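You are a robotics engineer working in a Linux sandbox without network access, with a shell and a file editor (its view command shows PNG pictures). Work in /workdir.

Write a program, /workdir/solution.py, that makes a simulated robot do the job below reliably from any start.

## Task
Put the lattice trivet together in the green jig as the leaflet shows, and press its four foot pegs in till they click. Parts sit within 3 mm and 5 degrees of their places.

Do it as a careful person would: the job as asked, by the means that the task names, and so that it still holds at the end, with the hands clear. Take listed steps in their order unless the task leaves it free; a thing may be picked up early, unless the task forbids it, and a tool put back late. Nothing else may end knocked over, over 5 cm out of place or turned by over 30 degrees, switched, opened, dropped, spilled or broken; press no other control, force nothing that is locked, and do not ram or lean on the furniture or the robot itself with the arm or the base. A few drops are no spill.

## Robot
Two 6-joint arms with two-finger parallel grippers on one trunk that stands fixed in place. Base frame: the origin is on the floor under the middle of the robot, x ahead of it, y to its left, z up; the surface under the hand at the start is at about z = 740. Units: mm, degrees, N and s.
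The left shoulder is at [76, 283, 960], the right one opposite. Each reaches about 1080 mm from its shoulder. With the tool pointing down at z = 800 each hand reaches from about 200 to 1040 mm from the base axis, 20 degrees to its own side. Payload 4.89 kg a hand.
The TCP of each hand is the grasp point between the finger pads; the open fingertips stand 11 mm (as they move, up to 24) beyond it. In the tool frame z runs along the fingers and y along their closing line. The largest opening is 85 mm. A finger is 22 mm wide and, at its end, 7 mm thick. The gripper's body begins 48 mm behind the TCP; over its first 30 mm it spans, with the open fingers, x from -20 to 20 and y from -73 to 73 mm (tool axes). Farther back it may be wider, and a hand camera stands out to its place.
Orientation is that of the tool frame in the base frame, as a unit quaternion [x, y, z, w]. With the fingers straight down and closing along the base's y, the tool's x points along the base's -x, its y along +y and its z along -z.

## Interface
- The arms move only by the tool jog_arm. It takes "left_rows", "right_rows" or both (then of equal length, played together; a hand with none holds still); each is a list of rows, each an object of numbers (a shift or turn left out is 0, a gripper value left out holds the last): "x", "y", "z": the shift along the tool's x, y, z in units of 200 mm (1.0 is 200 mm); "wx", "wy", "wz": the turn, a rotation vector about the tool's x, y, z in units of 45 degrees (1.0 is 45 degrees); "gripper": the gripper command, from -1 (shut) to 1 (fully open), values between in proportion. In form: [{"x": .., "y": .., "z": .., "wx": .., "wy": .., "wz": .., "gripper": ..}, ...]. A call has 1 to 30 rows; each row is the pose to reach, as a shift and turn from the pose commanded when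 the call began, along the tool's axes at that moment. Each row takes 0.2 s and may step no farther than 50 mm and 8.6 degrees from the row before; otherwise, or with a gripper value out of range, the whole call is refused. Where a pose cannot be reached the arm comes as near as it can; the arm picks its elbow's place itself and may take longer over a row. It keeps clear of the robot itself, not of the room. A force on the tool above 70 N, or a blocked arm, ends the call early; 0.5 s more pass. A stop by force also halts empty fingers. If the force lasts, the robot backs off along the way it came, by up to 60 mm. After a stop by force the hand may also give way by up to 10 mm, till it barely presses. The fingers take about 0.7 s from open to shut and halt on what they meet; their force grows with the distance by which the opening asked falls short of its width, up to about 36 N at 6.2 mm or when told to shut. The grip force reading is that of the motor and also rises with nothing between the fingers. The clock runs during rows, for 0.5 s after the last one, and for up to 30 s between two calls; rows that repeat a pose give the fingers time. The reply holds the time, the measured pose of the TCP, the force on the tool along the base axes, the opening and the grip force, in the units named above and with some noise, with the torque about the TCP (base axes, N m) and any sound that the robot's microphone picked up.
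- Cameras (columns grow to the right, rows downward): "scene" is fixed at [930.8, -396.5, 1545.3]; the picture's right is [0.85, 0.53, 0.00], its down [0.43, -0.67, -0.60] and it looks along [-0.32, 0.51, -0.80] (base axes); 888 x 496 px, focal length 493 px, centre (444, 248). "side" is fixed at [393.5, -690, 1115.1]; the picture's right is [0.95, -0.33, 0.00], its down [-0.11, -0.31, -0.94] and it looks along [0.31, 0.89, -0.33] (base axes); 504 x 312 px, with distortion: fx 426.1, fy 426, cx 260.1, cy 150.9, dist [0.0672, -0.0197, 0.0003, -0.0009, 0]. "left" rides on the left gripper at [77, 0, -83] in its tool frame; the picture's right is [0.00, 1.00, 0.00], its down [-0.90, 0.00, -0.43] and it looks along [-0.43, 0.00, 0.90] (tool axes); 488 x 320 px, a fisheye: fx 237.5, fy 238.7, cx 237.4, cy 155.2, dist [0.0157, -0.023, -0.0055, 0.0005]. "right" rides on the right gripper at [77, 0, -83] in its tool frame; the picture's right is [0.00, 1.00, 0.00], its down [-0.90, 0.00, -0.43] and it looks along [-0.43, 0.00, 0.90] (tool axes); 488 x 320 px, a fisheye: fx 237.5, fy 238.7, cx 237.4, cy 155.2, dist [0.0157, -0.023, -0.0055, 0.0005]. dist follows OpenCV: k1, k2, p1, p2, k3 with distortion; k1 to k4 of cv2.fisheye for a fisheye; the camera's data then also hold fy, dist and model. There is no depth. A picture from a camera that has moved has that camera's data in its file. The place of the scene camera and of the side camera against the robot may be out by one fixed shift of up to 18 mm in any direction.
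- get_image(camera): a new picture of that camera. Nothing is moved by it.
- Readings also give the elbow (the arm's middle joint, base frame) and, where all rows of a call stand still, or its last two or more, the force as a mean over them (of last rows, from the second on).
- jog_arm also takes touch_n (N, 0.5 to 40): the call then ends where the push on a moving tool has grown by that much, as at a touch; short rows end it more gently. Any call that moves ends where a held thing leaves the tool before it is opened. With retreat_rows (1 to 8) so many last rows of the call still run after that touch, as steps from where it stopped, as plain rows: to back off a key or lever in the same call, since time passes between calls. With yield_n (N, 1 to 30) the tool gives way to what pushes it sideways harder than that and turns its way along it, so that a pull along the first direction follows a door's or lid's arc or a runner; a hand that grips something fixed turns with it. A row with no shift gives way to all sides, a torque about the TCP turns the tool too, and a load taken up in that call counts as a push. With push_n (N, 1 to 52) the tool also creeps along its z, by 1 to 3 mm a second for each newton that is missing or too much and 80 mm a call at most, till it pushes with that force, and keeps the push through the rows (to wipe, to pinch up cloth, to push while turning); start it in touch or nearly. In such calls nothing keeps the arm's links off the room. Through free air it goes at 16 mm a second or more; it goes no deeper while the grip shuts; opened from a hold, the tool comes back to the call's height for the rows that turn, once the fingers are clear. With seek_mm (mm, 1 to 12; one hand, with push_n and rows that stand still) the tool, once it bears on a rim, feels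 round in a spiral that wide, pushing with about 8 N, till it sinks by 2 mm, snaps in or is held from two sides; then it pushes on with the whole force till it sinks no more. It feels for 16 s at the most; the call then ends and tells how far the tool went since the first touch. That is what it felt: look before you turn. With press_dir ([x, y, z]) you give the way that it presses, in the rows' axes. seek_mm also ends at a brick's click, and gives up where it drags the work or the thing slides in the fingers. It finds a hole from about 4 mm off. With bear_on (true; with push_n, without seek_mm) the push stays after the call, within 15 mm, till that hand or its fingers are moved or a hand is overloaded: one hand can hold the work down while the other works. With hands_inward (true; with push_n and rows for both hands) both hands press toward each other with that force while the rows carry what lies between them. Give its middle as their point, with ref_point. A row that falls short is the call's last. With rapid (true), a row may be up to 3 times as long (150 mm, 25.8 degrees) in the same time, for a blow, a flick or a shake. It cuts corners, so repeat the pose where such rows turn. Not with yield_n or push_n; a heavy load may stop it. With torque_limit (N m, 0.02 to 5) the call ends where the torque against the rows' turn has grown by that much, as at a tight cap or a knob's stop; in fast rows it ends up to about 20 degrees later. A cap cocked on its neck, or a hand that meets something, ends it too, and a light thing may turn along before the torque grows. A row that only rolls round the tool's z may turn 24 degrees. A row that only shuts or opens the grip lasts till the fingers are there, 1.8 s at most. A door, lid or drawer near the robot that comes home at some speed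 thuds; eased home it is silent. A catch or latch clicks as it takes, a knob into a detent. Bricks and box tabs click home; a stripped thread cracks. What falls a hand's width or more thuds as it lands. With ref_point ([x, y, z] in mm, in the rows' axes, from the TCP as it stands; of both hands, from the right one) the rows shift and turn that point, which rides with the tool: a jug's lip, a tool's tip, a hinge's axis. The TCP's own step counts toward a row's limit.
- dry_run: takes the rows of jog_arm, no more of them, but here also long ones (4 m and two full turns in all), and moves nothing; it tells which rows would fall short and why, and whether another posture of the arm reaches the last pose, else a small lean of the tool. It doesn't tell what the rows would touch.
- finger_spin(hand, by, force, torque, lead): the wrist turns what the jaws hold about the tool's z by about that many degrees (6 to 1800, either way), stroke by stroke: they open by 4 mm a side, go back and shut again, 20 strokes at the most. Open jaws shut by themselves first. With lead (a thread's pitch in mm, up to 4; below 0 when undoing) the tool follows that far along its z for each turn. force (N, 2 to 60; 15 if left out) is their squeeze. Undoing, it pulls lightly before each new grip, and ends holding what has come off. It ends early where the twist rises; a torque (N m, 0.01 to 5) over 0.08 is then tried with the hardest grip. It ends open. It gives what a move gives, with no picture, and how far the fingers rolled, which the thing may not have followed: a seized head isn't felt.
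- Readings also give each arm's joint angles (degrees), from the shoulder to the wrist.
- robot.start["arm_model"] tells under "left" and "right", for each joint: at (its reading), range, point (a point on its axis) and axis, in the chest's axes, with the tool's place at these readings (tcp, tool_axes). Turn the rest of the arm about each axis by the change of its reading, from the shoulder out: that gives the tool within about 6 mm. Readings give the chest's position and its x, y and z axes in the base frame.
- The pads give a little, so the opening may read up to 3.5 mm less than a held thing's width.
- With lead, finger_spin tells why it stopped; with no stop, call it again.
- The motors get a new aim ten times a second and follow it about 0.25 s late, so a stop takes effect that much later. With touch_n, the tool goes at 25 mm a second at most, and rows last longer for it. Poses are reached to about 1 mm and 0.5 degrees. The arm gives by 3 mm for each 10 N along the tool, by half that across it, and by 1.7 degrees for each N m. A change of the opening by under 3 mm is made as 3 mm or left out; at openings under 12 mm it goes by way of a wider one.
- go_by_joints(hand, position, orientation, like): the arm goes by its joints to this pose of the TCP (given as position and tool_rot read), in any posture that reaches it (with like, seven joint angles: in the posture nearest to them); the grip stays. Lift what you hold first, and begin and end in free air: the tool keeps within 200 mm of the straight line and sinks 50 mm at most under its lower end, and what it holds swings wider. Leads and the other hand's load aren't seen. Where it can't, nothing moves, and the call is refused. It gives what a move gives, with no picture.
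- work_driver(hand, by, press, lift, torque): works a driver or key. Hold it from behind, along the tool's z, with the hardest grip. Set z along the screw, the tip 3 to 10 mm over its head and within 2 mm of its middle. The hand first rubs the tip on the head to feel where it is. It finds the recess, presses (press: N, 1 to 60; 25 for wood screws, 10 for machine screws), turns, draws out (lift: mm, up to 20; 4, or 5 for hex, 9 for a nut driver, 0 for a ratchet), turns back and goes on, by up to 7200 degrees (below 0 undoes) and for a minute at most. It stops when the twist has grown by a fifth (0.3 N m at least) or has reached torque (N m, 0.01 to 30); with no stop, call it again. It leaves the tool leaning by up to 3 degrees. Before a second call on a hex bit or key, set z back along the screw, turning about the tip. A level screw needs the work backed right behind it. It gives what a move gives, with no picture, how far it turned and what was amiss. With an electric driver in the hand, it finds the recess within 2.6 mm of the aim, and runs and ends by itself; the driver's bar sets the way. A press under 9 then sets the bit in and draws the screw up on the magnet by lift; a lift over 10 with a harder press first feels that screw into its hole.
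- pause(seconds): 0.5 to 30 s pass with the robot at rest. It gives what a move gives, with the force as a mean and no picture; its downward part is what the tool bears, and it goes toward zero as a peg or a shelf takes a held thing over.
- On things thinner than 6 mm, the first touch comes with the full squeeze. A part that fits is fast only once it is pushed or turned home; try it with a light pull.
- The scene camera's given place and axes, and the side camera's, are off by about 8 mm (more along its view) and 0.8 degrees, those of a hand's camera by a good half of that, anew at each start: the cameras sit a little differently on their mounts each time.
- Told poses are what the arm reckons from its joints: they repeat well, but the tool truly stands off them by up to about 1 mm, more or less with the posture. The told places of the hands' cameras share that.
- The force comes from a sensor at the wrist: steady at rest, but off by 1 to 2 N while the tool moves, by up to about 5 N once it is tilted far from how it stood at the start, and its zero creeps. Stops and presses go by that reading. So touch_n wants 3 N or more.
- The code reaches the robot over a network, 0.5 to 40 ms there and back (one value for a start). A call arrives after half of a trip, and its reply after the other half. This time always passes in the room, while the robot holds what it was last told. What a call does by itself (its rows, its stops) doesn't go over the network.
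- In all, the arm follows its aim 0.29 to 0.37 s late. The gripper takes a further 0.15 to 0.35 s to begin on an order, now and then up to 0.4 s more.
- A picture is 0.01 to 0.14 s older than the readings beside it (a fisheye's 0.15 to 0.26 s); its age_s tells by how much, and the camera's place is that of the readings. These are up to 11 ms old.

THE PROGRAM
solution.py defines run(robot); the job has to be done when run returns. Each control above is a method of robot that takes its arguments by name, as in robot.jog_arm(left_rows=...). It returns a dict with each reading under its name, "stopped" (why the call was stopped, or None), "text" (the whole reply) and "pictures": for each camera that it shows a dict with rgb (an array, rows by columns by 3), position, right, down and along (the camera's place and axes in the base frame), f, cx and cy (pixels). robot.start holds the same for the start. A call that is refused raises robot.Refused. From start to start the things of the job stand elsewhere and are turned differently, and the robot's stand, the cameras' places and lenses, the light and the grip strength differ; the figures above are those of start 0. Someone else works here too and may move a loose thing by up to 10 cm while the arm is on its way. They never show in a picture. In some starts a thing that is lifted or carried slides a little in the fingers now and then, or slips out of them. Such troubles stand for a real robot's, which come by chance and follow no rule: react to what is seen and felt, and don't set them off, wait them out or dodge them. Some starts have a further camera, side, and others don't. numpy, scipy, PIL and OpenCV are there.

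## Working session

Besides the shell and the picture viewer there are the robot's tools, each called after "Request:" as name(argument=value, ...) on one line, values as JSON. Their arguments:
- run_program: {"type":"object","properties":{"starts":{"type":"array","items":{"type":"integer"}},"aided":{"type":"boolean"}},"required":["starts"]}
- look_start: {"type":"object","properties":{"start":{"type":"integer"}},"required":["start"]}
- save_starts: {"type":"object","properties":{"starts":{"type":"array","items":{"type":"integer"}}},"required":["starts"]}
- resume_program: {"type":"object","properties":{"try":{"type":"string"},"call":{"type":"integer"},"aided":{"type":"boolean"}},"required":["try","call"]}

Start 0 reads:
time: 0.0
left_position: [506.7, 337.6, 1032.5]
left_tool_rot: [0.0, 1.0, 0.001, -0.001]
left_contact_force: [0.0, 0.0, 0.0]
left_moment: [0.0, 0.0, 0.0]
left_finger_gap: 85.3
left_gripper_force: 0.1
left_joint angles: [-6.6, -5.7, 0.0, 111.7, 105.9, 90.1, -6.6]
left_elbow: [18.9, 408.0, 1383.0]
right_position: [554.6, -81.4, 1026.2]
right_tool_rot: [0.0, 1.0, 0.0, 0.0]
right_contact_force: [0.0, 0.0, 0.0]
right_moment: [0.0, 0.0, 0.0]
right_finger_gap: 85.3
right_gripper_force: 0.1
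right_joint angles: [21.5, 14.4, 0.0, 90.9, 105.4, 90.0, 21.5]
right_elbow: [155.8, -375.0, 1372.2]
chest position: [0.0, 0.1, 960.1]
chest axes: [[1.0, 0.0, 0.0], [0.0, 1.0, 0.0], [0.0, 0.0, 1.0]]
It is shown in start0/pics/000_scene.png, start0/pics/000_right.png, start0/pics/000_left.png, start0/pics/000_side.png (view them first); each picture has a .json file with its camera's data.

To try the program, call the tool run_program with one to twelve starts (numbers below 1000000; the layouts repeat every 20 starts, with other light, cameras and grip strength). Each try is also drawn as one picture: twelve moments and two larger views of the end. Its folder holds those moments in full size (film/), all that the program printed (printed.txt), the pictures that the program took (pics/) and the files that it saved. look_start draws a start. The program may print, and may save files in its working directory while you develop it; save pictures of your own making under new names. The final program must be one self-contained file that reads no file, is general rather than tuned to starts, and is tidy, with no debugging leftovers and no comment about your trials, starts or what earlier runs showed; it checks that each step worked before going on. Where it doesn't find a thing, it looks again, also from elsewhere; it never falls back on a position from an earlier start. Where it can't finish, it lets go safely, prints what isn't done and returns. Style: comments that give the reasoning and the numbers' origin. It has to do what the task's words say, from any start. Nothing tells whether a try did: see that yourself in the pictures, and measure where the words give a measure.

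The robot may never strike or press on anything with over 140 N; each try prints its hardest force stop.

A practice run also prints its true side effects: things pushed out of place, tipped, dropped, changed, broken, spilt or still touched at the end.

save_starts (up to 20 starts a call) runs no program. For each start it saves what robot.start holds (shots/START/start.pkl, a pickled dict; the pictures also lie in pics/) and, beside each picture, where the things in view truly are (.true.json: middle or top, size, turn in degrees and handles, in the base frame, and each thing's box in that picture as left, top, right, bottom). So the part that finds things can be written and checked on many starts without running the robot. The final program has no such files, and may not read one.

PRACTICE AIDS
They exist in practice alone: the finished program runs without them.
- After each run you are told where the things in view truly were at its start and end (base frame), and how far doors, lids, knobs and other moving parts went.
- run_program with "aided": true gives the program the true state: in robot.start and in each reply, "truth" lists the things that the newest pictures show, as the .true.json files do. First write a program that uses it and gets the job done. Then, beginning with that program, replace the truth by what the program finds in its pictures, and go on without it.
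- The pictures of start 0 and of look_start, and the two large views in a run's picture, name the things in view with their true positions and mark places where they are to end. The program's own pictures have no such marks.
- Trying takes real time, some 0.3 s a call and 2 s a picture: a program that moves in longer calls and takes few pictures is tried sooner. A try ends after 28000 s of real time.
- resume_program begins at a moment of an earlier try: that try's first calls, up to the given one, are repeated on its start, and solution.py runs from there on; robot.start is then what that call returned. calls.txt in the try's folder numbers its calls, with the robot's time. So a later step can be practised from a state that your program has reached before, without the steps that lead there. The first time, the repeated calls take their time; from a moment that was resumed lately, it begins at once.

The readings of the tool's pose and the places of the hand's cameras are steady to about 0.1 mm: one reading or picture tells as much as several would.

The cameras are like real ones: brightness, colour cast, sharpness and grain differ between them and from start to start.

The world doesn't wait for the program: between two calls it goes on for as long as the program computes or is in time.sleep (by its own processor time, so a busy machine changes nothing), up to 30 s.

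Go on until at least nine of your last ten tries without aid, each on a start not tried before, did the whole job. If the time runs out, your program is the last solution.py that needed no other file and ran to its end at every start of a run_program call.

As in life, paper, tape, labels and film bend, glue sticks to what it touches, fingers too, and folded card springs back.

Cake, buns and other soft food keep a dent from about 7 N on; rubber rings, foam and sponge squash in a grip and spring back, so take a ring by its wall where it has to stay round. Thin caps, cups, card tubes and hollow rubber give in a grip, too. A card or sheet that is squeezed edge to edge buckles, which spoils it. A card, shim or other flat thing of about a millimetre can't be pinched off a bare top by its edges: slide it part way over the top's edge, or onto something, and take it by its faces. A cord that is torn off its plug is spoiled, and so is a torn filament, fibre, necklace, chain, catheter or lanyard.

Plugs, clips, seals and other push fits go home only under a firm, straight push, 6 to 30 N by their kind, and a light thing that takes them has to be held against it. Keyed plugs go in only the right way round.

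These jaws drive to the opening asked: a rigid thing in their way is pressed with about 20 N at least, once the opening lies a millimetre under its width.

```bash
cd /workdir; ls -laR . | head -50; cat start0/pics/*.json; nproc; free -g; python3 -c "import cv2, numpy, scipy; print(cv2.__version__, numpy.__version__, scipy.__version__)"
```

```text
.:
total 16
drwxr-xr-x  4 agent agent 4096 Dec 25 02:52 .
drwxr-xr-x 22 root  root  4096 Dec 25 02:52 ..
drwxr-xr-x  2 agent agent 4096 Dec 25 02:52 pics
drwxr-xr-x  3 agent agent 4096 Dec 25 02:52 start0

./pics:
total 8
drwxr-xr-x 2 agent agent 4096 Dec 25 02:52 .
drwxr-xr-x 4 agent agent 4096 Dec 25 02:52 ..

./start0:
total 12
drwxr-xr-x 3 agent agent 4096 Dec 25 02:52 .
drwxr-xr-x 4 agent agent 4096 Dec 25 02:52 ..
drwxr-xr-x 2 agent agent 4096 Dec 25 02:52 pics

./start0/pics:
total 1276
drwxr-xr-x 2 agent agent   4096 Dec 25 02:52 .
drwxr-xr-x 3 agent agent   4096 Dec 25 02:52 ..
-rw-r--r-- 1 agent agent    269 Jan  1  1970 000_left.json
-rw-r--r-- 1 agent agent 221590 Jan  1  1970 000_left.png
-rw-r--r-- 1 agent agent    271 Jan  1  1970 000_right.json
-rw-r--r-- 1 agent agent 214251 Jan  1  1970 000_right.png
-rw-r--r-- 1 agent agent    195 Jan  1  1970 000_scene.json
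-rw-r--r-- 1 agent agent 578874 Jan  1  1970 000_scene.png
-rw-r--r-- 1 agent agent    275 Jan  1  1970 000_side.json
-rw-r--r-- 1 agent agent 254214 Jan  1  1970 000_side.png
{"position": [429.2, 337.4, 1115.5], "right": [-0.0011, 1.0, 0.0005], "down": [0.9035, 0.0007, 0.4287], "along": [0.4287, 0.0009, -0.9035], "f": 237.5, "cx": 237.4, "cy": 155.2, "fy": 238.7, "dist": [0.0157, -0.023, -0.0055, 0.0005], "model": "fisheye", "age_s": 0.201}{"position": [477.3, -80.7, 1109.8], "right": [-0.0003, 1.0, -0.0006], "down": [0.9021, 0.0005, 0.4313], "along": [0.4313, -0.0003, -0.9021], "f": 237.5, "cx": 237.4, "cy": 155.2, "fy": 238.7, "dist": [0.0157, -0.023, -0.0055, 0.0005], "model": "fisheye", "age_s": 0.174}{"position": [930.8, -396.5, 1545.3], "right": [0.8457, 0.5337, 0.0], "down": [0.4255, -0.6743, -0.6035], "along": [-0.3221, 0.5104, -0.7973], "f": 493.1, "cx": 444.0, "cy": 248.0, "age_s": 0.02}{"position": [393.5, -690.0, 1115.1], "right": [0.9453, -0.3261, 0.0], "down": [-0.1085, -0.3146, -0.943], "along": [0.3075, 0.8914, -0.3328], "f": 426.1, "cx": 260.1, "cy": 150.9, "fy": 426.0, "dist": [0.0672, -0.0197, 0.0003, -0.0009, 0], "model": "radial", "age_s": 0.024}2
               total        used        free      shared  buff/cache   available
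Mem:               3           0           3           0           0           3
Swap:              0           0           0
4.12.0 2.3.5 1.16.1
```

View /workdir/start0/pics/000_scene.png

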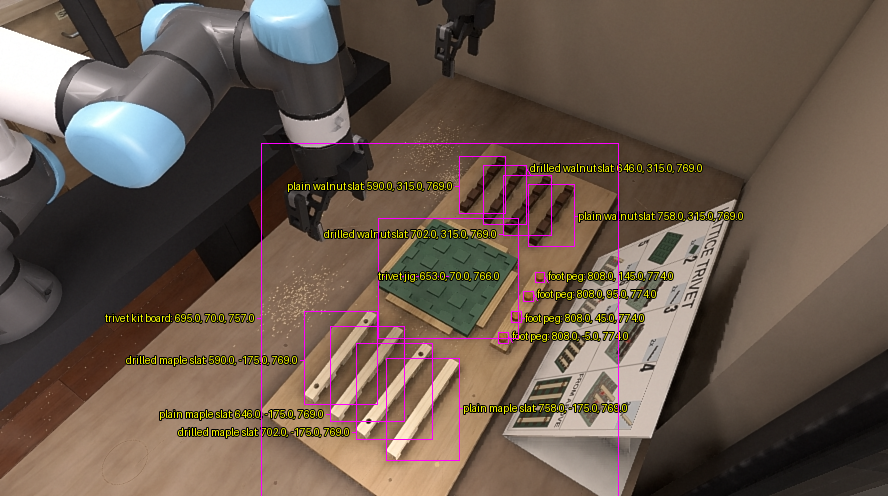

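View /workdir/start0/pics/000_right.png

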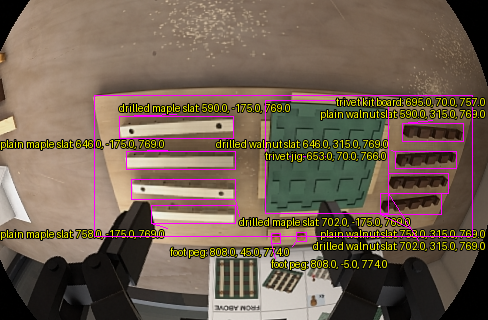

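View /workdir/start0/pics/000_left.png

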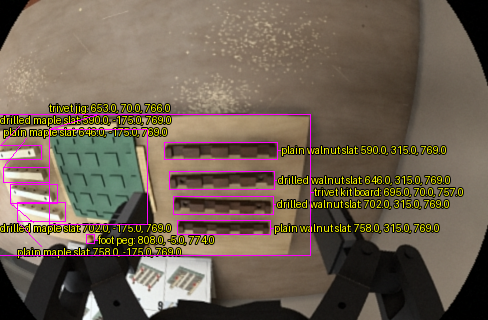

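View /workdir/start0/pics/000_side.png

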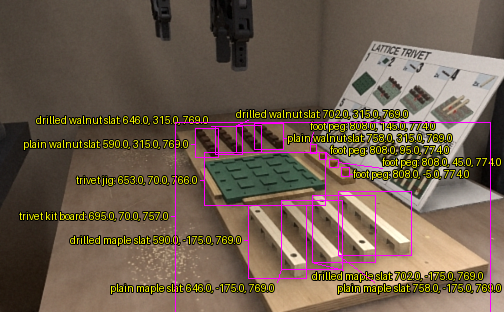

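Request:
save_starts(starts=[0,1,2,3,4,5,6,7,8,9,10,11,12,13,14,15,16,17,18,19])

```text
shots/0: start.pkl, pics/000_scene.true.json, pics/000_right.true.json, pics/000_left.true.json, pics/000_side.true.json
shots/1: start.pkl, pics/000_scene.true.json, pics/000_right.true.json, pics/000_left.true.json, pics/000_side.true.json
shots/2: start.pkl, pics/000_scene.true.json, pics/000_right.true.json, pics/000_left.true.json, pics/000_side.true.json
shots/3: start.pkl, pics/000_scene.true.json, pics/000_right.true.json, pics/000_left.true.json, pics/000_side.true.json
shots/4: start.pkl, pics/000_scene.true.json, pics/000_right.true.json, pics/000_left.true.json, pics/000_side.true.json
shots/5: start.pkl, pics/000_scene.true.json, pics/000_right.true.json, pics/000_left.true.json, pics/000_side.true.json
shots/6: start.pkl, pics/000_scene.true.json, pics/000_right.true.json, pics/000_left.true.json, pics/000_side.true.json
shots/7: start.pkl, pics/000_scene.true.json, pics/000_right.true.json, pics/000_left.true.json, pics/000_side.true.json
shots/8: start.pkl, pics/000_scene.true.json, pics/000_right.true.json, pics/000_left.true.json, pics/000_side.true.json
shots/9: start.pkl, pics/000_scene.true.json, pics/000_right.true.json, pics/000_left.true.json, pics/000_side.true.json
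shots/10: start.pkl, pics/000_scene.true.json, pics/000_right.true.json, pics/000_left.true.json, pics/000_side.true.json
shots/11: start.pkl, pics/000_scene.true.json, pics/000_right.true.json, pics/000_left.true.json, pics/000_side.true.json
shots/12: start.pkl, pics/000_scene.true.json, pics/000_right.true.json, pics/000_left.true.json, pics/000_side.true.json
shots/13: start.pkl, pics/000_scene.true.json, pics/000_right.true.json, pics/000_left.true.json, pics/000_side.true.json
shots/14: start.pkl, pics/000_scene.true.json, pics/000_right.true.json, pics/000_left.true.json, pics/000_side.true.json
shots/15: start.pkl, pics/000_scene.true.json, pics/000_right.true.json, pics/000_left.true.json, pics/000_side.true.json
shots/16: start.pkl, pics/000_scene.true.json, pics/000_right.true.json, pics/000_left.true.json, pics/000_side.true.json
shots/17: start.pkl, pics/000_scene.true.json, pics/000_right.true.json, pics/000_left.true.json, pics/000_side.true.json
shots/18: start.pkl, pics/000_scene.true.json, pics/000_right.true.json, pics/000_left.true.json, pics/000_side.true.json
shots/19: start.pkl, pics/000_scene.true.json, pics/000_right.true.json, pics/000_left.true.json, pics/000_side.true.json
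```

```bash
cd /workdir; ls shots/0 shots/0/pics; cat shots/0/pics/000_scene.true.json; echo; python3 -c "
import pickle
d=pickle.load(open('shots/0/start.pkl','rb'))
for k,v in d.items():
    if k=='pictures':
        for c,p in v.items(): print(c,{a:(b if a!='rgb' else b.shape) for a,b in p.items()})
    else: print(k,':',v)
"
```

```text
shots/0:
pics
start.pkl

shots/0/pics:
000_left.json
000_left.png
000_left.true.json
000_right.json
000_right.png
000_right.true.json
000_scene.json
000_scene.png
000_scene.true.json
000_side.json
000_side.png
000_side.true.json
{"time_s": 0.0, "things": [{"name": "drilled walnut slat", "centre": [646.0, 315.0, 769.0], "size": [180.0, 18.0, 20.0], "yaw": -88.0, "tilt": 0, "foot_top_z": [759.0, 779.0], "box": [483, 165, 526, 224]}, {"name": "drilled maple slat", "centre": [702.0, -175.0, 769.0], "size": [180.0, 18.0, 20.0], "yaw": -92.0, "tilt": 0, "foot_top_z": [759.0, 779.0], "box": [356, 343, 432, 439]}, {"name": "plain walnut slat", "centre": [590.0, 315.0, 769.0], "size": [180.0, 18.0, 20.0], "yaw": -89.0, "tilt": 0, "foot_top_z": [759.0, 779.0], "box": [459, 156, 505, 213]}, {"name": "plain maple slat", "centre": [758.0, -175.0, 769.0], "size": [180.0, 18.0, 20.0], "yaw": -91.0, "tilt": 0, "foot_top_z": [759.0, 779.0], "box": [386, 358, 459, 460]}, {"name": "plain walnut slat", "centre": [758.0, 315.0, 769.0], "size": [180.0, 18.0, 20.0], "yaw": -91.0, "tilt": 0, "foot_top_z": [759.0, 779.0], "box": [528, 184, 574, 246]}, {"name": "plain maple slat", "centre": [646.0, -175.0, 769.0], "size": [180.0, 18.0, 20.0], "yaw": -89.0, "tilt": 0, "foot_top_z": [759.0, 779.0], "box": [330, 326, 404, 421]}, {"name": "drilled walnut slat", "centre": [702.0, 315.0, 769.0], "size": [180.0, 18.0, 20.0], "yaw": -92.0, "tilt": 0, "foot_top_z": [759.0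, 779.0], "box": [503, 175, 551, 235]}, {"name": "drilled maple slat", "centre": [590.0, -175.0, 769.0], "size": [180.0, 18.0, 20.0], "yaw": -88.0, "tilt": 0, "foot_top_z": [759.0, 779.0], "box": [304, 311, 377, 404]}, {"name": "foot peg", "centre": [808.0, 145.0, 774.0], "size": [16.0, 16.0, 29.0], "yaw": -90.0, "tilt": 0, "foot_top_z": [759.0, 788.0], "box": [535, 272, 544, 282]}, {"name": "foot peg", "centre": [808.0, 95.0, 774.0], "size": [16.0, 16.0, 29.0], "yaw": -90.0, "tilt": 0, "foot_top_z": [759.0, 788.0], "box": [523, 291, 533, 301]}, {"name": "foot peg", "centre": [808.0, 45.0, 774.0], "size": [16.0, 16.0, 29.0], "yaw": -90.0, "tilt": 0, "foot_top_z": [759.0, 788.0], "box": [511, 311, 521, 322]}, {"name": "foot peg", "centre": [808.0, -5.0, 774.0], "size": [16.0, 16.0, 29.0], "yaw": -90.0, "tilt": 0, "foot_top_z": [759.0, 788.0], "box": [498, 332, 508, 343]}, {"name": "trivet jig", "centre": [653.0, 70.0, 766.0], "size": [198.0, 198.0, 13.0], "yaw": -90.0, "tilt": 0, "foot_top_z": [759.0, 772.0], "box": [378, 218, 518, 338]}, {"name": "trivet kit board", "centre": [695.0, 70.0, 757.0], "size": [780.0, 320.0, 34.0], "yaw": -90.0, "tilt": 0, "foot_top_z": [740.0, 773.0], "box": [261, 143, 618, 496]}]}
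stopped : None
text : time: 0.0
left_position: [506.7, 337.6, 1032.5]
left_tool_rot: [0.0, 1.0, 0.001, -0.001]
left_contact_force: [0.0, 0.0, 0.0]
left_moment: [0.0, 0.0, 0.0]
left_finger_gap: 85.3
left_gripper_force: 0.1
left_joint angles: [-6.6, -5.7, 0.0, 111.7, 105.9, 90.1, -6.6]
left_elbow: [18.9, 408.0, 1383.0]
right_position: [554.6, -81.4, 1026.2]
right_tool_rot: [0.0, 1.0, 0.0, 0.0]
right_contact_force: [0.0, 0.0, 0.0]
right_moment: [0.0, 0.0, 0.0]
right_finger_gap: 85.3
right_gripper_force: 0.1
right_joint angles: [21.5, 14.4, 0.0, 90.9, 105.4, 90.0, 21.5]
right_elbow: [155.8, -375.0, 1372.2]
chest position: [0.0, 0.1, 960.1]
chest axes: [[1.0, 0.0, 0.0], [0.0, 1.0, 0.0], [0.0, 0.0, 1.0]]
time : 0.0
left_position : [506.7, 337.6, 1032.5]
left_tool_rot : [0.0, 1.0, 0.001, -0.001]
left_contact_force : [0.0, 0.0, 0.0]
left_moment : [0.0, 0.0, 0.0]
left_finger_gap : 85.3
left_gripper_force : 0.1
left_joint angles : [-6.6, -5.7, 0.0, 111.7, 105.9, 90.1, -6.6]
left_elbow : [18.9, 408.0, 1383.0]
right_position : [554.6, -81.4, 1026.2]
right_tool_rot : [0.0, 1.0, 0.0, 0.0]
right_contact_force : [0.0, 0.0, 0.0]
right_moment : [0.0, 0.0, 0.0]
right_finger_gap : 85.3
right_gripper_force : 0.1
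right_joint angles : [21.5, 14.4, 0.0, 90.9, 105.4, 90.0, 21.5]
right_elbow : [155.8, -375.0, 1372.2]
chest position : [0.0, 0.1, 960.1]
chest axes : [[1.0, 0.0, 0.0], [0.0, 1.0, 0.0], [0.0, 0.0, 1.0]]
scene {'position': array([ 930.8, -396.5, 1545.3]), 'right': array([0.8457, 0.5337, 0.    ]), 'down': array([ 0.4255, -0.6743, -0.6035]), 'along': array([-0.3221,  0.5104, -0.7973]), 'f': 493.1, 'cx': 444.0, 'cy': 248.0, 'age_s': 0.02, 'rgb': (496, 888, 3)}
right {'position': array([ 477.3,  -80.7, 1109.8]), 'right': array([-3.e-04,  1.e+00, -6.e-04]), 'down': array([9.021e-01, 5.000e-04, 4.313e-01]), 'along': array([ 4.313e-01, -3.000e-04, -9.021e-01]), 'f': 237.5, 'cx': 237.4, 'cy': 155.2, 'fy': 238.7, 'dist': array([ 0.0157, -0.023 , -0.0055,  0.0005]), 'model': 'fisheye', 'age_s': 0.174, 'rgb': (320, 488, 3)}
left {'position': array([ 429.2,  337.4, 1115.5]), 'right': array([-1.1e-03,  1.0e+00,  5.0e-04]), 'down': array([9.035e-01, 7.000e-04, 4.287e-01]), 'along': array([ 4.287e-01,  9.000e-04, -9.035e-01]), 'f': 237.5, 'cx': 237.4, 'cy': 155.2, 'fy': 238.7, 'dist': array([ 0.0157, -0.023 , -0.0055,  0.0005]), 'model': 'fisheye', 'age_s': 0.201, 'rgb': (320, 488, 3)}
side {'position': array([ 393.5, -690. , 1115.1]), 'right': array([ 0.9453, -0.3261,  0.    ]), 'down': array([-0.1085, -0.3146, -0.943 ]), 'along': array([ 0.3075,  0.8914, -0.3328]), 'f': 426.1, 'cx': 260.1, 'cy': 150.9, 'fy': 426.0, 'dist': array([ 0.0672, -0.0197,  0.0003, -0.0009,  0.    ]), 'model': 'radial', 'age_s': 0.024, 'rgb': (312, 504, 3)}
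arm_model : {'left': {'at': [-6.65, -5.68, 0.0, 111.71, 105.9, 90.07, -6.61], 'range': [[-170.0, 170.0], [-95.0, 112.0], [0.0, 0.0], [2.0, 164.0], [-66.0, 273.0], [-170.0, 170.0], [-175.0, 175.0]], 'point': [[60.0, 420.0, 0.0], [76.0, 282.9, 0.0], [76.0, 282.9, 0.0], [19.0, 408.2, 422.9], [393.3, 451.8, 314.7], [408.0, 325.7, 314.7], [507.1, 337.3, 214.4]], 'axis': [[0.0, 0.0, -1.0], [-0.1158, 0.9933, 0.0], [0.0, 0.0, 0.0], [-0.1158, 0.9933, 0.0], [0.1158, -0.9933, 0.0], [0.9933, 0.1158, -0.0022], [0.0024, -0.001, 1.0]], 'slides': [False, False, False, False, False, False, False], 'tcp': [506.7, 337.5, 72.4], 'tool_axes': [[-1.0, -0.0007, 0.0024], [-0.0007, 1.0, 0.001], [-0.0024, 0.001, -1.0]]}, 'right': {'at': [21.47, 14.44, 0.0, 90.87, 105.36, 90.0, 21.48], 'range': [[-170.0, 170.0], [-95.0, 112.0], [0.0, 0.0], [2.0, 164.0], [-66.0, 273.0], [-170.0, 170.0], [-175.0, 175.0]], 'point': [[60.0, -420.0, 0.0], [9.5, -291.6, 0.0], [9.5, -291.6, 0.0], [156.1, -374.7, 411.6], [507.9, -236.3, 308.1], [461.4, -118.1, 308.1], [554.6, -81.5, 208.1]], 'axis': [[0.0, 0.0, 1.0], [-0.3661, 0.9306, 0.0], [0.0, 0.0, 0.0], [-0.3661, 0.9306, 0.0], [0.3661, -0.9306, 0.0], [-0.9306, -0.3661, -0.0009], [0.0008, 0.0003, -1.0]], 'slides': [False, False, False, False, False, False, False], 'tcp': [554.7, -81.4, 66.1], 'tool_axes': [[-1.0, 0.0001, -0.0008], [0.0001, 1.0, 0.0003], [0.0008, 0.0003, -1.0]]}}
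```

```bash
cd /workdir; python3 -c "
import pickle,json
for s in range(20):
    d=pickle.load(open(f'shots/{s}/start.pkl','rb'))
    print('==',s,d['left_position'],d['right_position'],d['chest position'], list(d['pictures']), d['pictures']['scene']['position'])
    t=json.load(open(f'shots/{s}/pics/000_scene.true.json'))
    if isinstance(t,dict): t=t.get('things',t)
    for o in t: print('   ',{k:v for k,v in o.items() if k!='box'})
" | cut -c1-220 | head -150
```

```text
== 0 [506.7, 337.6, 1032.5] [554.6, -81.4, 1026.2] [0.0, 0.1, 960.1] ['scene', 'right', 'left', 'side'] [ 930.8 -396.5 1545.3]
    {'name': 'drilled walnut slat', 'centre': [646.0, 315.0, 769.0], 'size': [180.0, 18.0, 20.0], 'yaw': -88.0, 'tilt': 0, 'foot_top_z': [759.0, 779.0]}
    {'name': 'drilled maple slat', 'centre': [702.0, -175.0, 769.0], 'size': [180.0, 18.0, 20.0], 'yaw': -92.0, 'tilt': 0, 'foot_top_z': [759.0, 779.0]}
    {'name': 'plain walnut slat', 'centre': [590.0, 315.0, 769.0], 'size': [180.0, 18.0, 20.0], 'yaw': -89.0, 'tilt': 0, 'foot_top_z': [759.0, 779.0]}
    {'name': 'plain maple slat', 'centre': [758.0, -175.0, 769.0], 'size': [180.0, 18.0, 20.0], 'yaw': -91.0, 'tilt': 0, 'foot_top_z': [759.0, 779.0]}
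    {'name': 'plain walnut slat', 'centre': [758.0, 315.0, 769.0], 'size': [180.0, 18.0, 20.0], 'yaw': -91.0, 'tilt': 0, 'foot_top_z': [759.0, 779.0]}
    {'name': 'plain maple slat', 'centre': [646.0, -175.0, 769.0], 'size': [180.0, 18.0, 20.0], 'yaw': -89.0, 'tilt': 0, 'foot_top_z': [759.0, 779.0]}
    {'name': 'drilled walnut slat', 'centre': [702.0, 315.0, 769.0], 'size': [180.0, 18.0, 20.0], 'yaw': -92.0, 'tilt': 0, 'foot_top_z': [759.0, 779.0]}
    {'name': 'drilled maple slat', 'centre': [590.0, -175.0, 769.0], 'size': [180.0, 18.0, 20.0], 'yaw': -88.0, 'tilt': 0, 'foot_top_z': [759.0, 779.0]}
    {'name': 'foot peg', 'centre': [808.0, 145.0, 774.0], 'size': [16.0, 16.0, 29.0], 'yaw': -90.0, 'tilt': 0, 'foot_top_z': [759.0, 788.0]}
    {'name': 'foot peg', 'centre': [808.0, 95.0, 774.0], 'size': [16.0, 16.0, 29.0], 'yaw': -90.0, 'tilt': 0, 'foot_top_z': [759.0, 788.0]}
    {'name': 'foot peg', 'centre': [808.0, 45.0, 774.0], 'size': [16.0, 16.0, 29.0], 'yaw': -90.0, 'tilt': 0, 'foot_top_z': [759.0, 788.0]}
    {'name': 'foot peg', 'centre': [808.0, -5.0, 774.0], 'size': [16.0, 16.0, 29.0], 'yaw': -90.0, 'tilt': 0, 'foot_top_z': [759.0, 788.0]}
    {'name': 'trivet jig', 'centre': [653.0, 70.0, 766.0], 'size': [198.0, 198.0, 13.0], 'yaw': -90.0, 'tilt': 0, 'foot_top_z': [759.0, 772.0]}
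    {'name': 'trivet kit board', 'centre': [695.0, 70.0, 757.0], 'size': [780.0, 320.0, 34.0], 'yaw': -90.0, 'tilt': 0, 'foot_top_z': [740.0, 773.0]}
== 1 [628.6, 400.8, 1034.4] [536.5, -162.8, 1067.8] [0.1, 0.1, 960.0] ['scene', 'right', 'left', 'side'] [ -86.7 -708.6 1502.3]
    {'name': 'drilled walnut slat', 'centre': [646.0, 265.0, 769.0], 'size': [180.0, 18.0, 20.0], 'yaw': -88.0, 'tilt': 0, 'foot_top_z': [759.0, 779.0]}
    {'name': 'drilled maple slat', 'centre': [702.0, -225.0, 769.0], 'size': [180.0, 18.0, 20.0], 'yaw': -92.0, 'tilt': 0, 'foot_top_z': [759.0, 779.0]}
    {'name': 'plain walnut slat', 'centre': [590.0, 265.0, 769.0], 'size': [180.0, 18.0, 20.0], 'yaw': -89.0, 'tilt': 0, 'foot_top_z': [759.0, 779.0]}
    {'name': 'plain maple slat', 'centre': [758.0, -225.0, 769.0], 'size': [180.0, 18.0, 20.0], 'yaw': -91.0, 'tilt': 0, 'foot_top_z': [759.0, 779.0]}
    {'name': 'plain walnut slat', 'centre': [758.0, 265.0, 769.0], 'size': [180.0, 18.0, 20.0], 'yaw': -91.0, 'tilt': 0, 'foot_top_z': [759.0, 779.0]}
    {'name': 'plain maple slat', 'centre': [646.0, -225.0, 769.0], 'size': [180.0, 18.0, 20.0], 'yaw': -89.0, 'tilt': 0, 'foot_top_z': [759.0, 779.0]}
    {'name': 'drilled walnut slat', 'centre': [702.0, 265.0, 769.0], 'size': [180.0, 18.0, 20.0], 'yaw': -92.0, 'tilt': 0, 'foot_top_z': [759.0, 779.0]}
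    {'name': 'drilled maple slat', 'centre': [590.0, -225.0, 769.0], 'size': [180.0, 18.0, 20.0], 'yaw': -88.0, 'tilt': 0, 'foot_top_z': [759.0, 779.0]}
    {'name': 'foot peg', 'centre': [808.0, 95.0, 774.0], 'size': [16.0, 16.0, 29.0], 'yaw': -90.0, 'tilt': 0, 'foot_top_z': [759.0, 788.0]}
    {'name': 'foot peg', 'centre': [808.0, 45.0, 774.0], 'size': [16.0, 16.0, 29.0], 'yaw': -90.0, 'tilt': 0, 'foot_top_z': [759.0, 788.0]}
    {'name': 'foot peg', 'centre': [808.0, -5.0, 774.0], 'size': [16.0, 16.0, 29.0], 'yaw': -90.0, 'tilt': 0, 'foot_top_z': [759.0, 788.0]}
    {'name': 'foot peg', 'centre': [808.0, -55.0, 774.0], 'size': [16.0, 16.0, 29.0], 'yaw': -90.0, 'tilt': 0, 'foot_top_z': [759.0, 788.0]}
    {'name': 'trivet jig', 'centre': [653.0, 20.0, 766.0], 'size': [198.0, 198.0, 13.0], 'yaw': -90.0, 'tilt': 0, 'foot_top_z': [759.0, 772.0]}
    {'name': 'trivet kit board', 'centre': [695.0, 20.0, 757.0], 'size': [780.0, 320.0, 34.0], 'yaw': -90.0, 'tilt': 0, 'foot_top_z': [740.0, 773.0]}
== 2 [666.5, 388.4, 1007.7] [665.1, -168.1, 1005.0] [0.0, 0.2, 960.1] ['scene', 'right', 'left', 'side'] [ 287.6  410.1 1597.5]
    {'name': 'drilled walnut slat', 'centre': [646.0, 315.0, 769.0], 'size': [180.0, 18.0, 20.0], 'yaw': -88.0, 'tilt': 0, 'foot_top_z': [759.0, 779.0]}
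    {'name': 'drilled maple slat', 'centre': [702.0, -175.0, 769.0], 'size': [180.0, 18.0, 20.0], 'yaw': -92.0, 'tilt': 0, 'foot_top_z': [759.0, 779.0]}
    {'name': 'plain walnut slat', 'centre': [590.0, 315.0, 769.0], 'size': [180.0, 18.0, 20.0], 'yaw': -89.0, 'tilt': 0, 'foot_top_z': [759.0, 779.0]}
    {'name': 'plain maple slat', 'centre': [758.0, -175.0, 769.0], 'size': [180.0, 18.0, 20.0], 'yaw': -91.0, 'tilt': 0, 'foot_top_z': [759.0, 779.0]}
    {'name': 'plain walnut slat', 'centre': [758.0, 315.0, 769.0], 'size': [180.0, 18.0, 20.0], 'yaw': -91.0, 'tilt': 0, 'foot_top_z': [759.0, 779.0]}
    {'name': 'plain maple slat', 'centre': [646.0, -175.0, 769.0], 'size': [180.0, 18.0, 20.0], 'yaw': -89.0, 'tilt': 0, 'foot_top_z': [759.0, 779.0]}
    {'name': 'drilled walnut slat', 'centre': [702.0, 315.0, 769.0], 'size': [180.0, 18.0, 20.0], 'yaw': -92.0, 'tilt': 0, 'foot_top_z': [759.0, 779.0]}
    {'name': 'drilled maple slat', 'centre': [590.0, -175.0, 769.0], 'size': [180.0, 18.0, 20.0], 'yaw': -88.0, 'tilt': 0, 'foot_top_z': [759.0, 779.0]}
    {'name': 'foot peg', 'centre': [808.0, 145.0, 774.0], 'size': [16.0, 16.0, 29.0], 'yaw': -90.0, 'tilt': 0, 'foot_top_z': [759.0, 788.0]}
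    {'name': 'foot peg', 'centre': [808.0, 95.0, 774.0], 'size': [16.0, 16.0, 29.0], 'yaw': -90.0, 'tilt': 0, 'foot_top_z': [759.0, 788.0]}
    {'name': 'foot peg', 'centre': [808.0, 45.0, 774.0], 'size': [16.0, 16.0, 29.0], 'yaw': -90.0, 'tilt': 0, 'foot_top_z': [759.0, 788.0]}
    {'name': 'foot peg', 'centre': [808.0, -5.0, 774.0], 'size': [16.0, 16.0, 29.0], 'yaw': -90.0, 'tilt': 0, 'foot_top_z': [759.0, 788.0]}
    {'name': 'trivet jig', 'centre': [653.0, 70.0, 766.0], 'size': [198.0, 198.0, 13.0], 'yaw': -90.0, 'tilt': 0, 'foot_top_z': [759.0, 772.0]}
    {'name': 'trivet kit board', 'centre': [695.0, 70.0, 757.0], 'size': [780.0, 320.0, 34.0], 'yaw': -90.0, 'tilt': 0, 'foot_top_z': [740.0, 773.0]}
    {'name': 'trivet leaflet', 'centre': [976.0, 47.0, 873.0], 'size': [420.0, 193.0, 265.0], 'yaw': -89.0, 'tilt': 0, 'foot_top_z': [740.0, 1005.0]}
== 3 [504.9, 243.2, 1101.8] [616.9, -130.4, 1026.5] [0.1, -0.1, 959.9] ['scene', 'right', 'left', 'side'] [1020.1 -447.7 1524.3]
    {'name': 'drilled walnut slat', 'centre': [696.0, 265.0, 769.0], 'size': [180.0, 18.0, 20.0], 'yaw': -88.0, 'tilt': 0, 'foot_top_z': [759.0, 779.0]}
    {'name': 'drilled maple slat', 'centre': [752.0, -225.0, 769.0], 'size': [180.0, 18.0, 20.0], 'yaw': -92.0, 'tilt': 0, 'foot_top_z': [759.0, 779.0]}
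    {'name': 'plain walnut slat', 'centre': [640.0, 265.0, 769.0], 'size': [180.0, 18.0, 20.0], 'yaw': -89.0, 'tilt': 0, 'foot_top_z': [759.0, 779.0]}
    {'name': 'plain maple slat', 'centre': [808.0, -225.0, 769.0], 'size': [180.0, 18.0, 20.0], 'yaw': -91.0, 'tilt': 0, 'foot_top_z': [759.0, 779.0]}
    {'name': 'plain walnut slat', 'centre': [808.0, 265.0, 769.0], 'size': [180.0, 18.0, 20.0], 'yaw': -91.0, 'tilt': 0, 'foot_top_z': [759.0, 779.0]}
    {'name': 'plain maple slat', 'centre': [696.0, -225.0, 769.0], 'size': [180.0, 18.0, 20.0], 'yaw': -89.0, 'tilt': 0, 'foot_top_z': [759.0, 779.0]}
    {'name': 'drilled walnut slat', 'centre': [752.0, 265.0, 769.0], 'size': [180.0, 18.0, 20.0], 'yaw': -92.0, 'tilt': 0, 'foot_top_z': [759.0, 779.0]}
    {'name': 'drilled maple slat', 'centre': [640.0, -225.0, 769.0], 'size': [180.0, 18.0, 20.0], 'yaw': -88.0, 'tilt': 0, 'foot_top_z': [759.0, 779.0]}
    {'name': 'foot peg', 'centre': [858.0, 95.0, 774.0], 'size': [16.0, 16.0, 29.0], 'yaw': -90.0, 'tilt': 0, 'foot_top_z': [759.0, 788.0]}
    {'name': 'foot peg', 'centre': [858.0, 45.0, 774.0], 'size': [16.0, 16.0, 29.0], 'yaw': -90.0, 'tilt': 0, 'foot_top_z': [759.0, 788.0]}
    {'name': 'foot peg', 'centre': [858.0, -5.0, 774.0], 'size': [16.0, 16.0, 29.0], 'yaw': -90.0, 'tilt': 0, 'foot_top_z': [759.0, 788.0]}
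    {'name': 'foot peg', 'centre': [858.0, -55.0, 774.0], 'size': [16.0, 16.0, 29.0], 'yaw': -90.0, 'tilt': 0, 'foot_top_z': [759.0, 788.0]}
    {'name': 'trivet jig', 'centre': [703.0, 20.0, 766.0], 'size': [198.0, 198.0, 13.0], 'yaw': -90.0, 'tilt': 0, 'foot_top_z': [759.0, 772.0]}
    {'name': 'trivet kit board', 'centre': [745.0, 20.0, 757.0], 'size': [780.0, 320.0, 34.0], 'yaw': -90.0, 'tilt': 0, 'foot_top_z': [740.0, 773.0]}
== 4 [523.6, 319.0, 1089.5] [650.7, -135.9, 1016.9] [0.1, -0.2, 959.9] ['scene', 'right', 'left', 'side'] [ 889.4  406.2 1595.8]
    {'name': 'drilled walnut slat', 'centre': [596.0, 265.0, 769.0], 'size': [180.0, 18.0, 20.0], 'yaw': -88.0, 'tilt': 0, 'foot_top_z': [759.0, 779.0]}
    {'name': 'drilled maple slat', 'centre': [652.0, -225.0, 769.0], 'size': [180.0, 18.0, 20.0], 'yaw': -92.0, 'tilt': 0, 'foot_top_z': [759.0, 779.0]}
    {'name': 'plain walnut slat', 'centre': [540.0, 265.0, 769.0], 'size': [180.0, 18.0, 20.0], 'yaw': -89.0, 'tilt': 0, 'foot_top_z': [759.0, 779.0]}
    {'name': 'plain maple slat', 'centre': [708.0, -225.0, 769.0], 'size': [180.0, 18.0, 20.0], 'yaw': -91.0, 'tilt': 0, 'foot_top_z': [759.0, 779.0]}
    {'name': 'plain walnut slat', 'centre': [708.0, 265.0, 769.0], 'size': [180.0, 18.0, 20.0], 'yaw': -91.0, 'tilt': 0, 'foot_top_z': [759.0, 779.0]}
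    {'name': 'plain maple slat', 'centre': [596.0, -225.0, 769.0], 'size': [180.0, 18.0, 20.0], 'yaw': -89.0, 'tilt': 0, 'foot_top_z': [759.0, 779.0]}
    {'name': 'drilled walnut slat', 'centre': [652.0, 265.0, 769.0], 'size': [180.0, 18.0, 20.0], 'yaw': -92.0, 'tilt': 0, 'foot_top_z': [759.0, 779.0]}
    {'name': 'drilled maple slat', 'centre': [540.0, -225.0, 769.0], 'size': [180.0, 18.0, 20.0], 'yaw': -88.0, 'tilt': 0, 'foot_top_z': [759.0, 779.0]}
    {'name': 'foot peg', 'centre': [758.0, 95.0, 774.0], 'size': [16.0, 16.0, 29.0], 'yaw': -90.0, 'tilt': 0, 'foot_top_z': [759.0, 788.0]}
    {'name': 'foot peg', 'centre': [758.0, 45.0, 774.0], 'size': [16.0, 16.0, 29.0], 'yaw': -90.0, 'tilt': 0, 'foot_top_z': [759.0, 788.0]}
    {'name': 'foot peg', 'centre': [758.0, -5.0, 774.0], 'size': [16.0, 16.0, 29.0], 'yaw': -90.0, 'tilt': 0, 'foot_top_z': [759.0, 788.0]}
    {'name': 'foot peg', 'centre': [758.0, -55.0, 774.0], 'size': [16.0, 16.0, 29.0], 'yaw': -90.0, 'tilt': 0, 'foot_top_z': [759.0, 788.0]}
    {'name': 'trivet jig', 'centre': [603.0, 20.0, 766.0], 'size': [198.0, 198.0, 13.0], 'yaw': -90.0, 'tilt': 0, 'foot_top_z': [759.0, 772.0]}
    {'name': 'trivet kit board', 'centre': [645.0, 20.0, 757.0], 'size': [780.0, 320.0, 34.0], 'yaw': -90.0, 'tilt': 0, 'foot_top_z': [740.0, 773.0]}
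    {'name': 'trivet leaflet', 'centre': [922.0, 59.0, 873.0], 'size': [420.0, 193.0, 265.0], 'yaw': -91.0, 'tilt': 0, 'foot_top_z': [740.0, 1005.0]}
== 5 [502.6, 364.1, 1041.4] [549.3, -110.1, 1079.7] [0.1, -0.0, 960.0] ['scene', 'right', 'left', 'side'] [ 761.4 -444.  1565.2]
    {'name': 'drilled walnut slat', 'centre': [646.0, 315.0, 769.0], 'size': [180.0, 18.0, 20.0], 'yaw': -88.0, 'tilt': 0, 'foot_top_z': [759.0, 779.0]}
    {'name': 'drilled maple slat', 'centre': [702.0, -175.0, 769.0], 'size': [180.0, 18.0, 20.0], 'yaw': -92.0, 'tilt': 0, 'foot_top_z': [759.0, 779.0]}
    {'name': 'plain walnut slat', 'centre': [590.0, 315.0, 769.0], 'size': [180.0, 18.0, 20.0], 'yaw': -89.0, 'tilt': 0, 'foot_top_z': [759.0, 779.0]}
    {'name': 'plain maple slat', 'centre': [758.0, -175.0, 769.0], 'size': [180.0, 18.0, 20.0], 'yaw': -91.0, 'tilt': 0, 'foot_top_z': [759.0, 779.0]}
    {'name': 'plain walnut slat', 'centre': [758.0, 315.0, 769.0], 'size': [180.0, 18.0, 20.0], 'yaw': -91.0, 'tilt': 0, 'foot_top_z': [759.0, 779.0]}
    {'name': 'plain maple slat', 'centre': [646.0, -175.0, 769.0], 'size': [180.0, 18.0, 20.0], 'yaw': -89.0, 'tilt': 0, 'foot_top_z': [759.0, 779.0]}
    {'name': 'drilled walnut slat', 'centre': [702.0, 315.0, 769.0], 'size': [180.0, 18.0, 20.0], 'yaw': -92.0, 'tilt': 0, 'foot_top_z': [759.0, 779.0]}
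    {'name': 'drilled maple slat', 'centre': [590.0, -175.0, 769.0], 'size': [180.0, 18.0, 20.0], 'yaw': -88.0, 'tilt': 0, 'foot_top_z': [759.0, 779.0]}
    {'name': 'foot peg', 'centre': [808.0, 145.0, 774.0], 'size': [16.0, 16.0, 29.0], 'yaw': -90.0, 'tilt': 0, 'foot_top_z': [759.0, 788.0]}
    {'name': 'foot peg', 'centre': [808.0, 95.0, 774.0], 'size': [16.0, 16.0, 29.0], 'yaw': -90.0, 'tilt': 0, 'foot_top_z': [759.0, 788.0]}
    {'name': 'foot peg', 'centre': [808.0, 45.0, 774.0], 'size': [16.0, 16.0, 29.0], 'yaw': -90.0, 'tilt': 0, 'foot_top_z': [759.0, 788.0]}
    {'name': 'foot peg', 'centre': [808.0, -5.0, 774.0], 'size': [16.0, 16.0, 29.0], 'yaw': -90.0, 'tilt': 0, 'foot_top_z': [759.0, 788.0]}
    {'name': 'trivet jig', 'centre': [653.0, 70.0, 766.0], 'size': [198.0, 198.0, 13.0], 'yaw': -90.0, 'tilt': 0, 'foot_top_z': [759.0, 772.0]}
    {'name': 'trivet kit board', 'centre': [695.0, 70.0, 757.0], 'size': [780.0, 320.0, 34.0], 'yaw': -90.0, 'tilt': 0, 'foot_top_z': [740.0, 773.0]}
== 6 [474.5, 298.8, 1100.4] [626.8, -158.8, 1072.4] [-0.1, -0.1, 959.7] ['scene', 'right', 'left', 'side'] [ 376.1 -632.5 1357.3]
    {'name': 'drilled walnut slat', 'centre': [646.0, 265.0, 769.0], 'size': [180.0, 18.0, 20.0], 'yaw': -88.0, 'tilt': 0, 'foot_top_z': [759.0, 779.0]}
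    {'name': 'drilled maple slat', 'centre': [702.0, -225.0, 769.0], 'size': [180.0, 18.0, 20.0], 'yaw': -92.0, 'tilt': 0, 'foot_top_z': [759.0, 779.0]}
    {'name': 'plain walnut slat', 'centre': [590.0, 265.0, 769.0], 'size': [180.0, 18.0, 20.0], 'yaw': -89.0, 'tilt': 0, 'foot_top_z': [759.0, 779.0]}
    {'name': 'plain maple slat', 'centre': [758.0, -225.0, 769.0], 'size': [180.0, 18.0, 20.0], 'yaw': -91.0, 'tilt': 0, 'foot_top_z': [759.0, 779.0]}
    {'name': 'plain walnut slat', 'centre': [758.0, 265.0, 769.0], 'size': [180.0, 18.0, 20.0], 'yaw': -91.0, 'tilt': 0, 'foot_top_z': [759.0, 779.0]}
    {'name': 'plain maple slat', 'centre': [646.0, -225.0, 769.0], 'size': [180.0, 18.0, 20.0], 'yaw': -89.0, 'tilt': 0, 'foot_top_z': [759.0, 779.0]}
    {'name': 'drilled walnut slat', 'centre': [702.0, 265.0, 769.0], 'size': [180.0, 18.0, 20.0], 'yaw': -92.0, 'tilt': 0, 'foot_top_z': [759.0, 779.0]}
    {'name': 'drilled maple slat', 'centre': [590.0, -225.0, 769.0], 'size': [180.0, 18.0, 20.0], 'yaw': -88.0, 'tilt': 0, 'foot_top_z': [759.0, 779.0]}
    {'name': 'foot peg', 'centre': [808.0, 95.0, 774.0], 'size': [16.0, 16.0, 29.0], 'yaw': -90.0, 'tilt': 0, 'foot_top_z': [759.0, 788.0]}
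    {'name': 'foot peg', 'centre': [808.0, 45.0, 774.0], 'size': [16.0, 16.0, 29.0], 'yaw': -90.0, 'tilt': 0, 'foot_top_z': [759.0, 788.0]}
    {'name': 'foot peg', 'centre': [808.0, -5.0, 774.0], 'size': [16.0, 16.0, 29.0], 'yaw': -90.0, 'tilt': 0, 'foot_top_z': [759.0, 788.0]}
    {'name': 'foot peg', 'centre': [808.0, -55.0, 774.0], 'size': [16.0, 16.0, 29.0], 'yaw': -90.0, 'tilt': 0, 'foot_top_z': [759.0, 788.0]}
    {'name': 'trivet jig', 'centre': [653.0, 20.0, 766.0], 'size': [198.0, 198.0, 13.0], 'yaw': -90.0, 'tilt': 0, 'foot_top_z': [759.0, 772.0]}
    {'name': 'trivet kit board', 'centre': [695.0, 20.0, 757.0], 'size': [780.0, 320.0, 34.0], 'yaw': -90.0, 'tilt': 0, 'foot_top_z': [740.0, 773.0]}
== 7 [655.1, 382.3, 1065.4] [671.1, -259.8, 1035.9] [-0.1, -0.1, 960.0] ['scene', 'right', 'left', 'side'] [ 301.  -365.  1584.2]
    {'name': 'drilled walnut slat', 'centre': [646.0, 265.0, 769.0], 'size': [180.0, 18.0, 20.0], 'yaw': -88.0, 'tilt': 0, 'foot_top_z': [759.0, 779.0]}
    {'name': 'drilled maple slat', 'centre': [702.0, -225.0, 769.0], 'size': [180.0, 18.0, 20.0], 'yaw': -92.0, 'tilt': 0, 'foot_top_z': [759.0, 779.0]}
    {'name': 'plain walnut slat', 'centre': [590.0, 265.0, 769.0], 'size': [180.0, 18.0, 20.0], 'yaw': -89.0, 'tilt': 0, 'foot_top_z': [759.0, 779.0]}
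    {'name': 'plain maple slat', 'centre': [758.0, -225.0, 769.0], 'size': [180.0, 18.0, 20.0], 'yaw': -91.0, 'tilt': 0, 'foot_top_z': [759.0, 779.0]}
    {'name': 'plain walnut slat', 'centre': [758.0, 265.0, 769.0], 'size': [180.0, 18.0, 20.0], 'yaw': -91.0, 'tilt': 0, 'foot_top_z': [759.0, 779.0]}
    {'name': 'plain maple slat', 'centre': [646.0, -225.0, 769.0], 'size': [180.0, 18.0, 20.0], 'yaw': -89.0, 'tilt': 0, 'foot_top_z': [759.0, 779.0]}
    {'name': 'drilled walnut slat', 'centre': [702.0, 265.0, 769.0], 'size': [180.0, 18.0, 20.0], 'yaw': -92.0, 'tilt': 0, 'foot_top_z': [759.0, 779.0]}
    {'name': 'drilled maple slat', 'centre': [590.0, -225.0, 769.0], 'size': [180.0, 18.0, 20.0], 'yaw': -88.0, 'tilt': 0, 'foot_top_z': [759.0, 779.0]}
    {'name': 'foot peg', 'centre': [808.0, 95.0, 774.0], 'size': [16.0, 16.0, 29.0], 'yaw': -90.0, 'tilt': 0, 'foot_top_z': [759.0, 788.0]}
    {'name': 'foot peg', 'centre': [808.0, 45.0, 774.0], 'size': [16.0, 16.0, 29.0], 'yaw': -90.0, 'tilt': 0, 'foot_top_z': [759.0, 788.0]}
    {'name': 'foot peg', 'centre': [808.0, -5.0, 774.0], 'size': [16.0, 16.0, 29.0], 'yaw': -90.0, 'tilt': 0, 'foot_top_z': [759.0, 788.0]}
    {'name': 'foot peg', 'centre': [808.0, -55.0, 774.0], 'size': [16.0, 16.0, 29.0], 'yaw': -90.0, 'tilt': 0, 'foot_top_z': [759.0, 788.0]}
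    {'name': 'trivet jig', 'centre': [653.0, 20.0, 766.0], 'size': [198.0, 198.0, 13.0], 'yaw': -90.0, 'tilt': 0, 'foot_top_z': [759.0, 772.0]}
    {'name': 'trivet kit board', 'centre': [695.0, 20.0, 757.0], 'size': [780.0, 320.0, 34.0], 'yaw': -90.0, 'tilt': 0, 'foot_top_z': [740.0, 773.0]}
== 8 [674.1, 366.4, 1084.5] [601.3, -190.8, 1100.3] [0.0, 0.0, 959.9] ['scene', 'right', 'left', 'side'] [ 115.4  562.1 1380.8]
    {'name': 'drilled walnut slat', 'centre': [596.0, 315.0, 769.0], 'size': [180.0, 18.0, 20.0], 'yaw': -88.0, 'tilt': 0, 'foot_top_z': [759.0, 779.0]}
    {'name': 'drilled maple slat', 'centre': [652.0, -175.0, 769.0], 'size': [180.0, 18.0, 20.0], 'yaw': -92.0, 'tilt': 0, 'foot_top_z': [759.0, 779.0]}
    {'name': 'plain walnut slat', 'centre': [540.0, 315.0, 769.0], 'size': [180.0, 18.0, 20.0], 'yaw': -89.0, 'tilt': 0, 'foot_top_z': [759.0, 779.0]}
    {'name': 'plain maple slat', 'centre': [708.0, -175.0, 769.0], 'size': [180.0, 18.0, 20.0], 'yaw': -91.0, 'tilt': 0, 'foot_top_z': [759.0, 779.0]}
    {'name': 'plain walnut slat', 'centre': [708.0, 315.0, 769.0], 'size': [180.0, 18.0, 20.0], 'yaw': -91.0, 'tilt': 0, 'foot_top_z': [759.0, 779.0]}
    {'name': 'plain maple slat', 'centre': [596.0, -175.0, 769.0], 'size': [180.0, 18.0, 20.0], 'yaw': -89.0, 'tilt': 0, 'foot_top_z': [759.0, 779.0]}
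    {'name': 'drilled walnut slat', 'centre': [652.0, 315.0, 769.0], 'size': [180.0, 18.0, 20.0], 'yaw': -92.0, 'tilt': 0, 'foot_top_z': [759.0, 779.0]}
    {'name': 'drilled maple slat', 'centre': [540.0, -175.0, 769.0], 'size': [180.0, 18.0, 20.0], 'yaw': -88.0, 'tilt': 0, 'foot_top_z': [759.0, 779.0]}
    {'name': 'foot peg', 'centre': [758.0, 145.0, 774.0], 'size': [16.0, 16.0, 29.0], 'yaw': -90.0, 'tilt': 0, 'foot_top_z': [759.0, 788.0]}
    {'name': 'foot peg', 'centre': [758.0, 95.0, 774.0], 'size': [16.0, 16.0, 29.0], 'yaw': -90.0, 'tilt': 0, 'foot_top_z': [759.0, 788.0]}
    {'name': 'foot peg', 'centre': [758.0, 45.0, 774.0], 'size': [16.0, 16.0, 29.0], 'yaw': -90.0, 'tilt': 0, 'foot_top_z': [759.0, 788.0]}
    {'name': 'foot peg', 'centre': [758.0, -5.0, 774.0], 'size': [16.0, 16.0, 29.0], 'yaw': -90.0, 'tilt': 0, 'foot_top_z': [759.0, 788.0]}
    {'name': 'trivet jig', 'centre': [603.0, 70.0, 766.0], 'size': [198.0, 198.0, 13.0], 'yaw': -90.0, 'tilt': 0, 'foot_top_z': [759.0, 772.0]}
    {'name': 'trivet kit board', 'centre': [645.0, 70.0, 757.0], 'size': [780.0, 320.0, 34.0], 'yaw': -90.0, 'tilt': 0, 'foot_top_z': [740.0, 773.0]}
== 9 [628.6, 379.5, 1030.8] [472.2, -44.4, 1100.4] [0.2, -0.1, 960.0] ['scene', 'right', 'left', 'side'] [1076.2 -149.4 1575.3]
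    {'name': 'drilled walnut slat', 'centre': [646.0, 365.0, 769.0], 'size': [180.0, 18.0, 20.0], 'yaw': -88.0, 'tilt': 0, 'foot_top_z': [759.0, 779.0]}
    {'name': 'drilled maple slat', 'centre': [702.0, -125.0, 769.0], 'size': [180.0, 18.0, 20.0], 'yaw': -92.0, 'tilt': 0, 'foot_top_z': [759.0, 779.0]}
    {'name': 'plain walnut slat', 'centre': [590.0, 365.0, 769.0], 'size': [180.0, 18.0, 20.0], 'yaw': -89.0, 'tilt': 0, 'foot_top_z': [759.0, 779.0]}
    {'name': 'plain maple slat', 'centre': [758.0, -125.0, 769.0], 'size': [180.0, 18.0, 20.0], 'yaw': -91.0, 'tilt': 0, 'foot_top_z': [759.0, 779.0]}
    {'name': 'plain walnut slat', 'centre': [758.0, 365.0, 769.0], 'size': [180.0, 18.0, 20.0], 'yaw': -91.0, 'tilt': 0, 'foot_top_z': [759.0, 779.0]}
    {'name': 'plain maple slat', 'centre': [646.0, -125.0, 769.0], 'size': [180.0, 18.0, 20.0], 'yaw': -89.0, 'tilt': 0, 'foot_top_z': [759.0, 779.0]}
    {'name': 'drilled walnut slat', 'centre': [702.0, 365.0, 769.0], 'size': [180.0, 18.0, 20.0], 'yaw': -92.0, 'tilt': 0, 'foot_top_z': [759.0, 779.0]}
    {'name': 'drilled maple slat', 'centre': [590.0, -125.0, 769.0], 'size': [180.0, 18.0, 20.0], 'yaw': -88.0, 'tilt': 0, 'foot_top_z': [759.0, 779.0]}
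    {'name': 'foot peg', 'centre': [808.0, 195.0, 774.0], 'size': [16.0, 16.0, 29.0], 'yaw': -90.0, 'tilt': 0, 'foot_top_z': [759.0, 788.0]}
    {'name': 'foot peg', 'centre': [808.0, 145.0, 774.0], 'size': [16.0, 16.0, 29.0], 'yaw': -90.0, 'tilt': 0, 'foot_top_z': [759.0, 788.0]}
    {'name': 'foot peg', 'centre': [808.0, 95.0, 774.0], 'size': [16.0, 16.0, 29.0], 'yaw': -90.0, 'tilt': 0, 'foot_top_z': [759.0, 788.0]}
    {'name': 'foot peg', 'centre': [808.0, 45.0, 774.0], 'size': [16.0, 16.0, 29.0], 'yaw': -90.0, 'tilt': 0, 'foot_top_z': [759.0, 788.0]}Traceback (most recent call last):
  File "<string>", line 8, in <module>
    for o in t: print('   ',{k:v for k,v in o.items() if k!='box'})
                ~~~~~^^^^^^^^^^^^^^^^^^^^^^^^^^^^^^^^^^^^^^^^^^^^^^
BrokenPipeError: [Errno 32] Broken pipe
```

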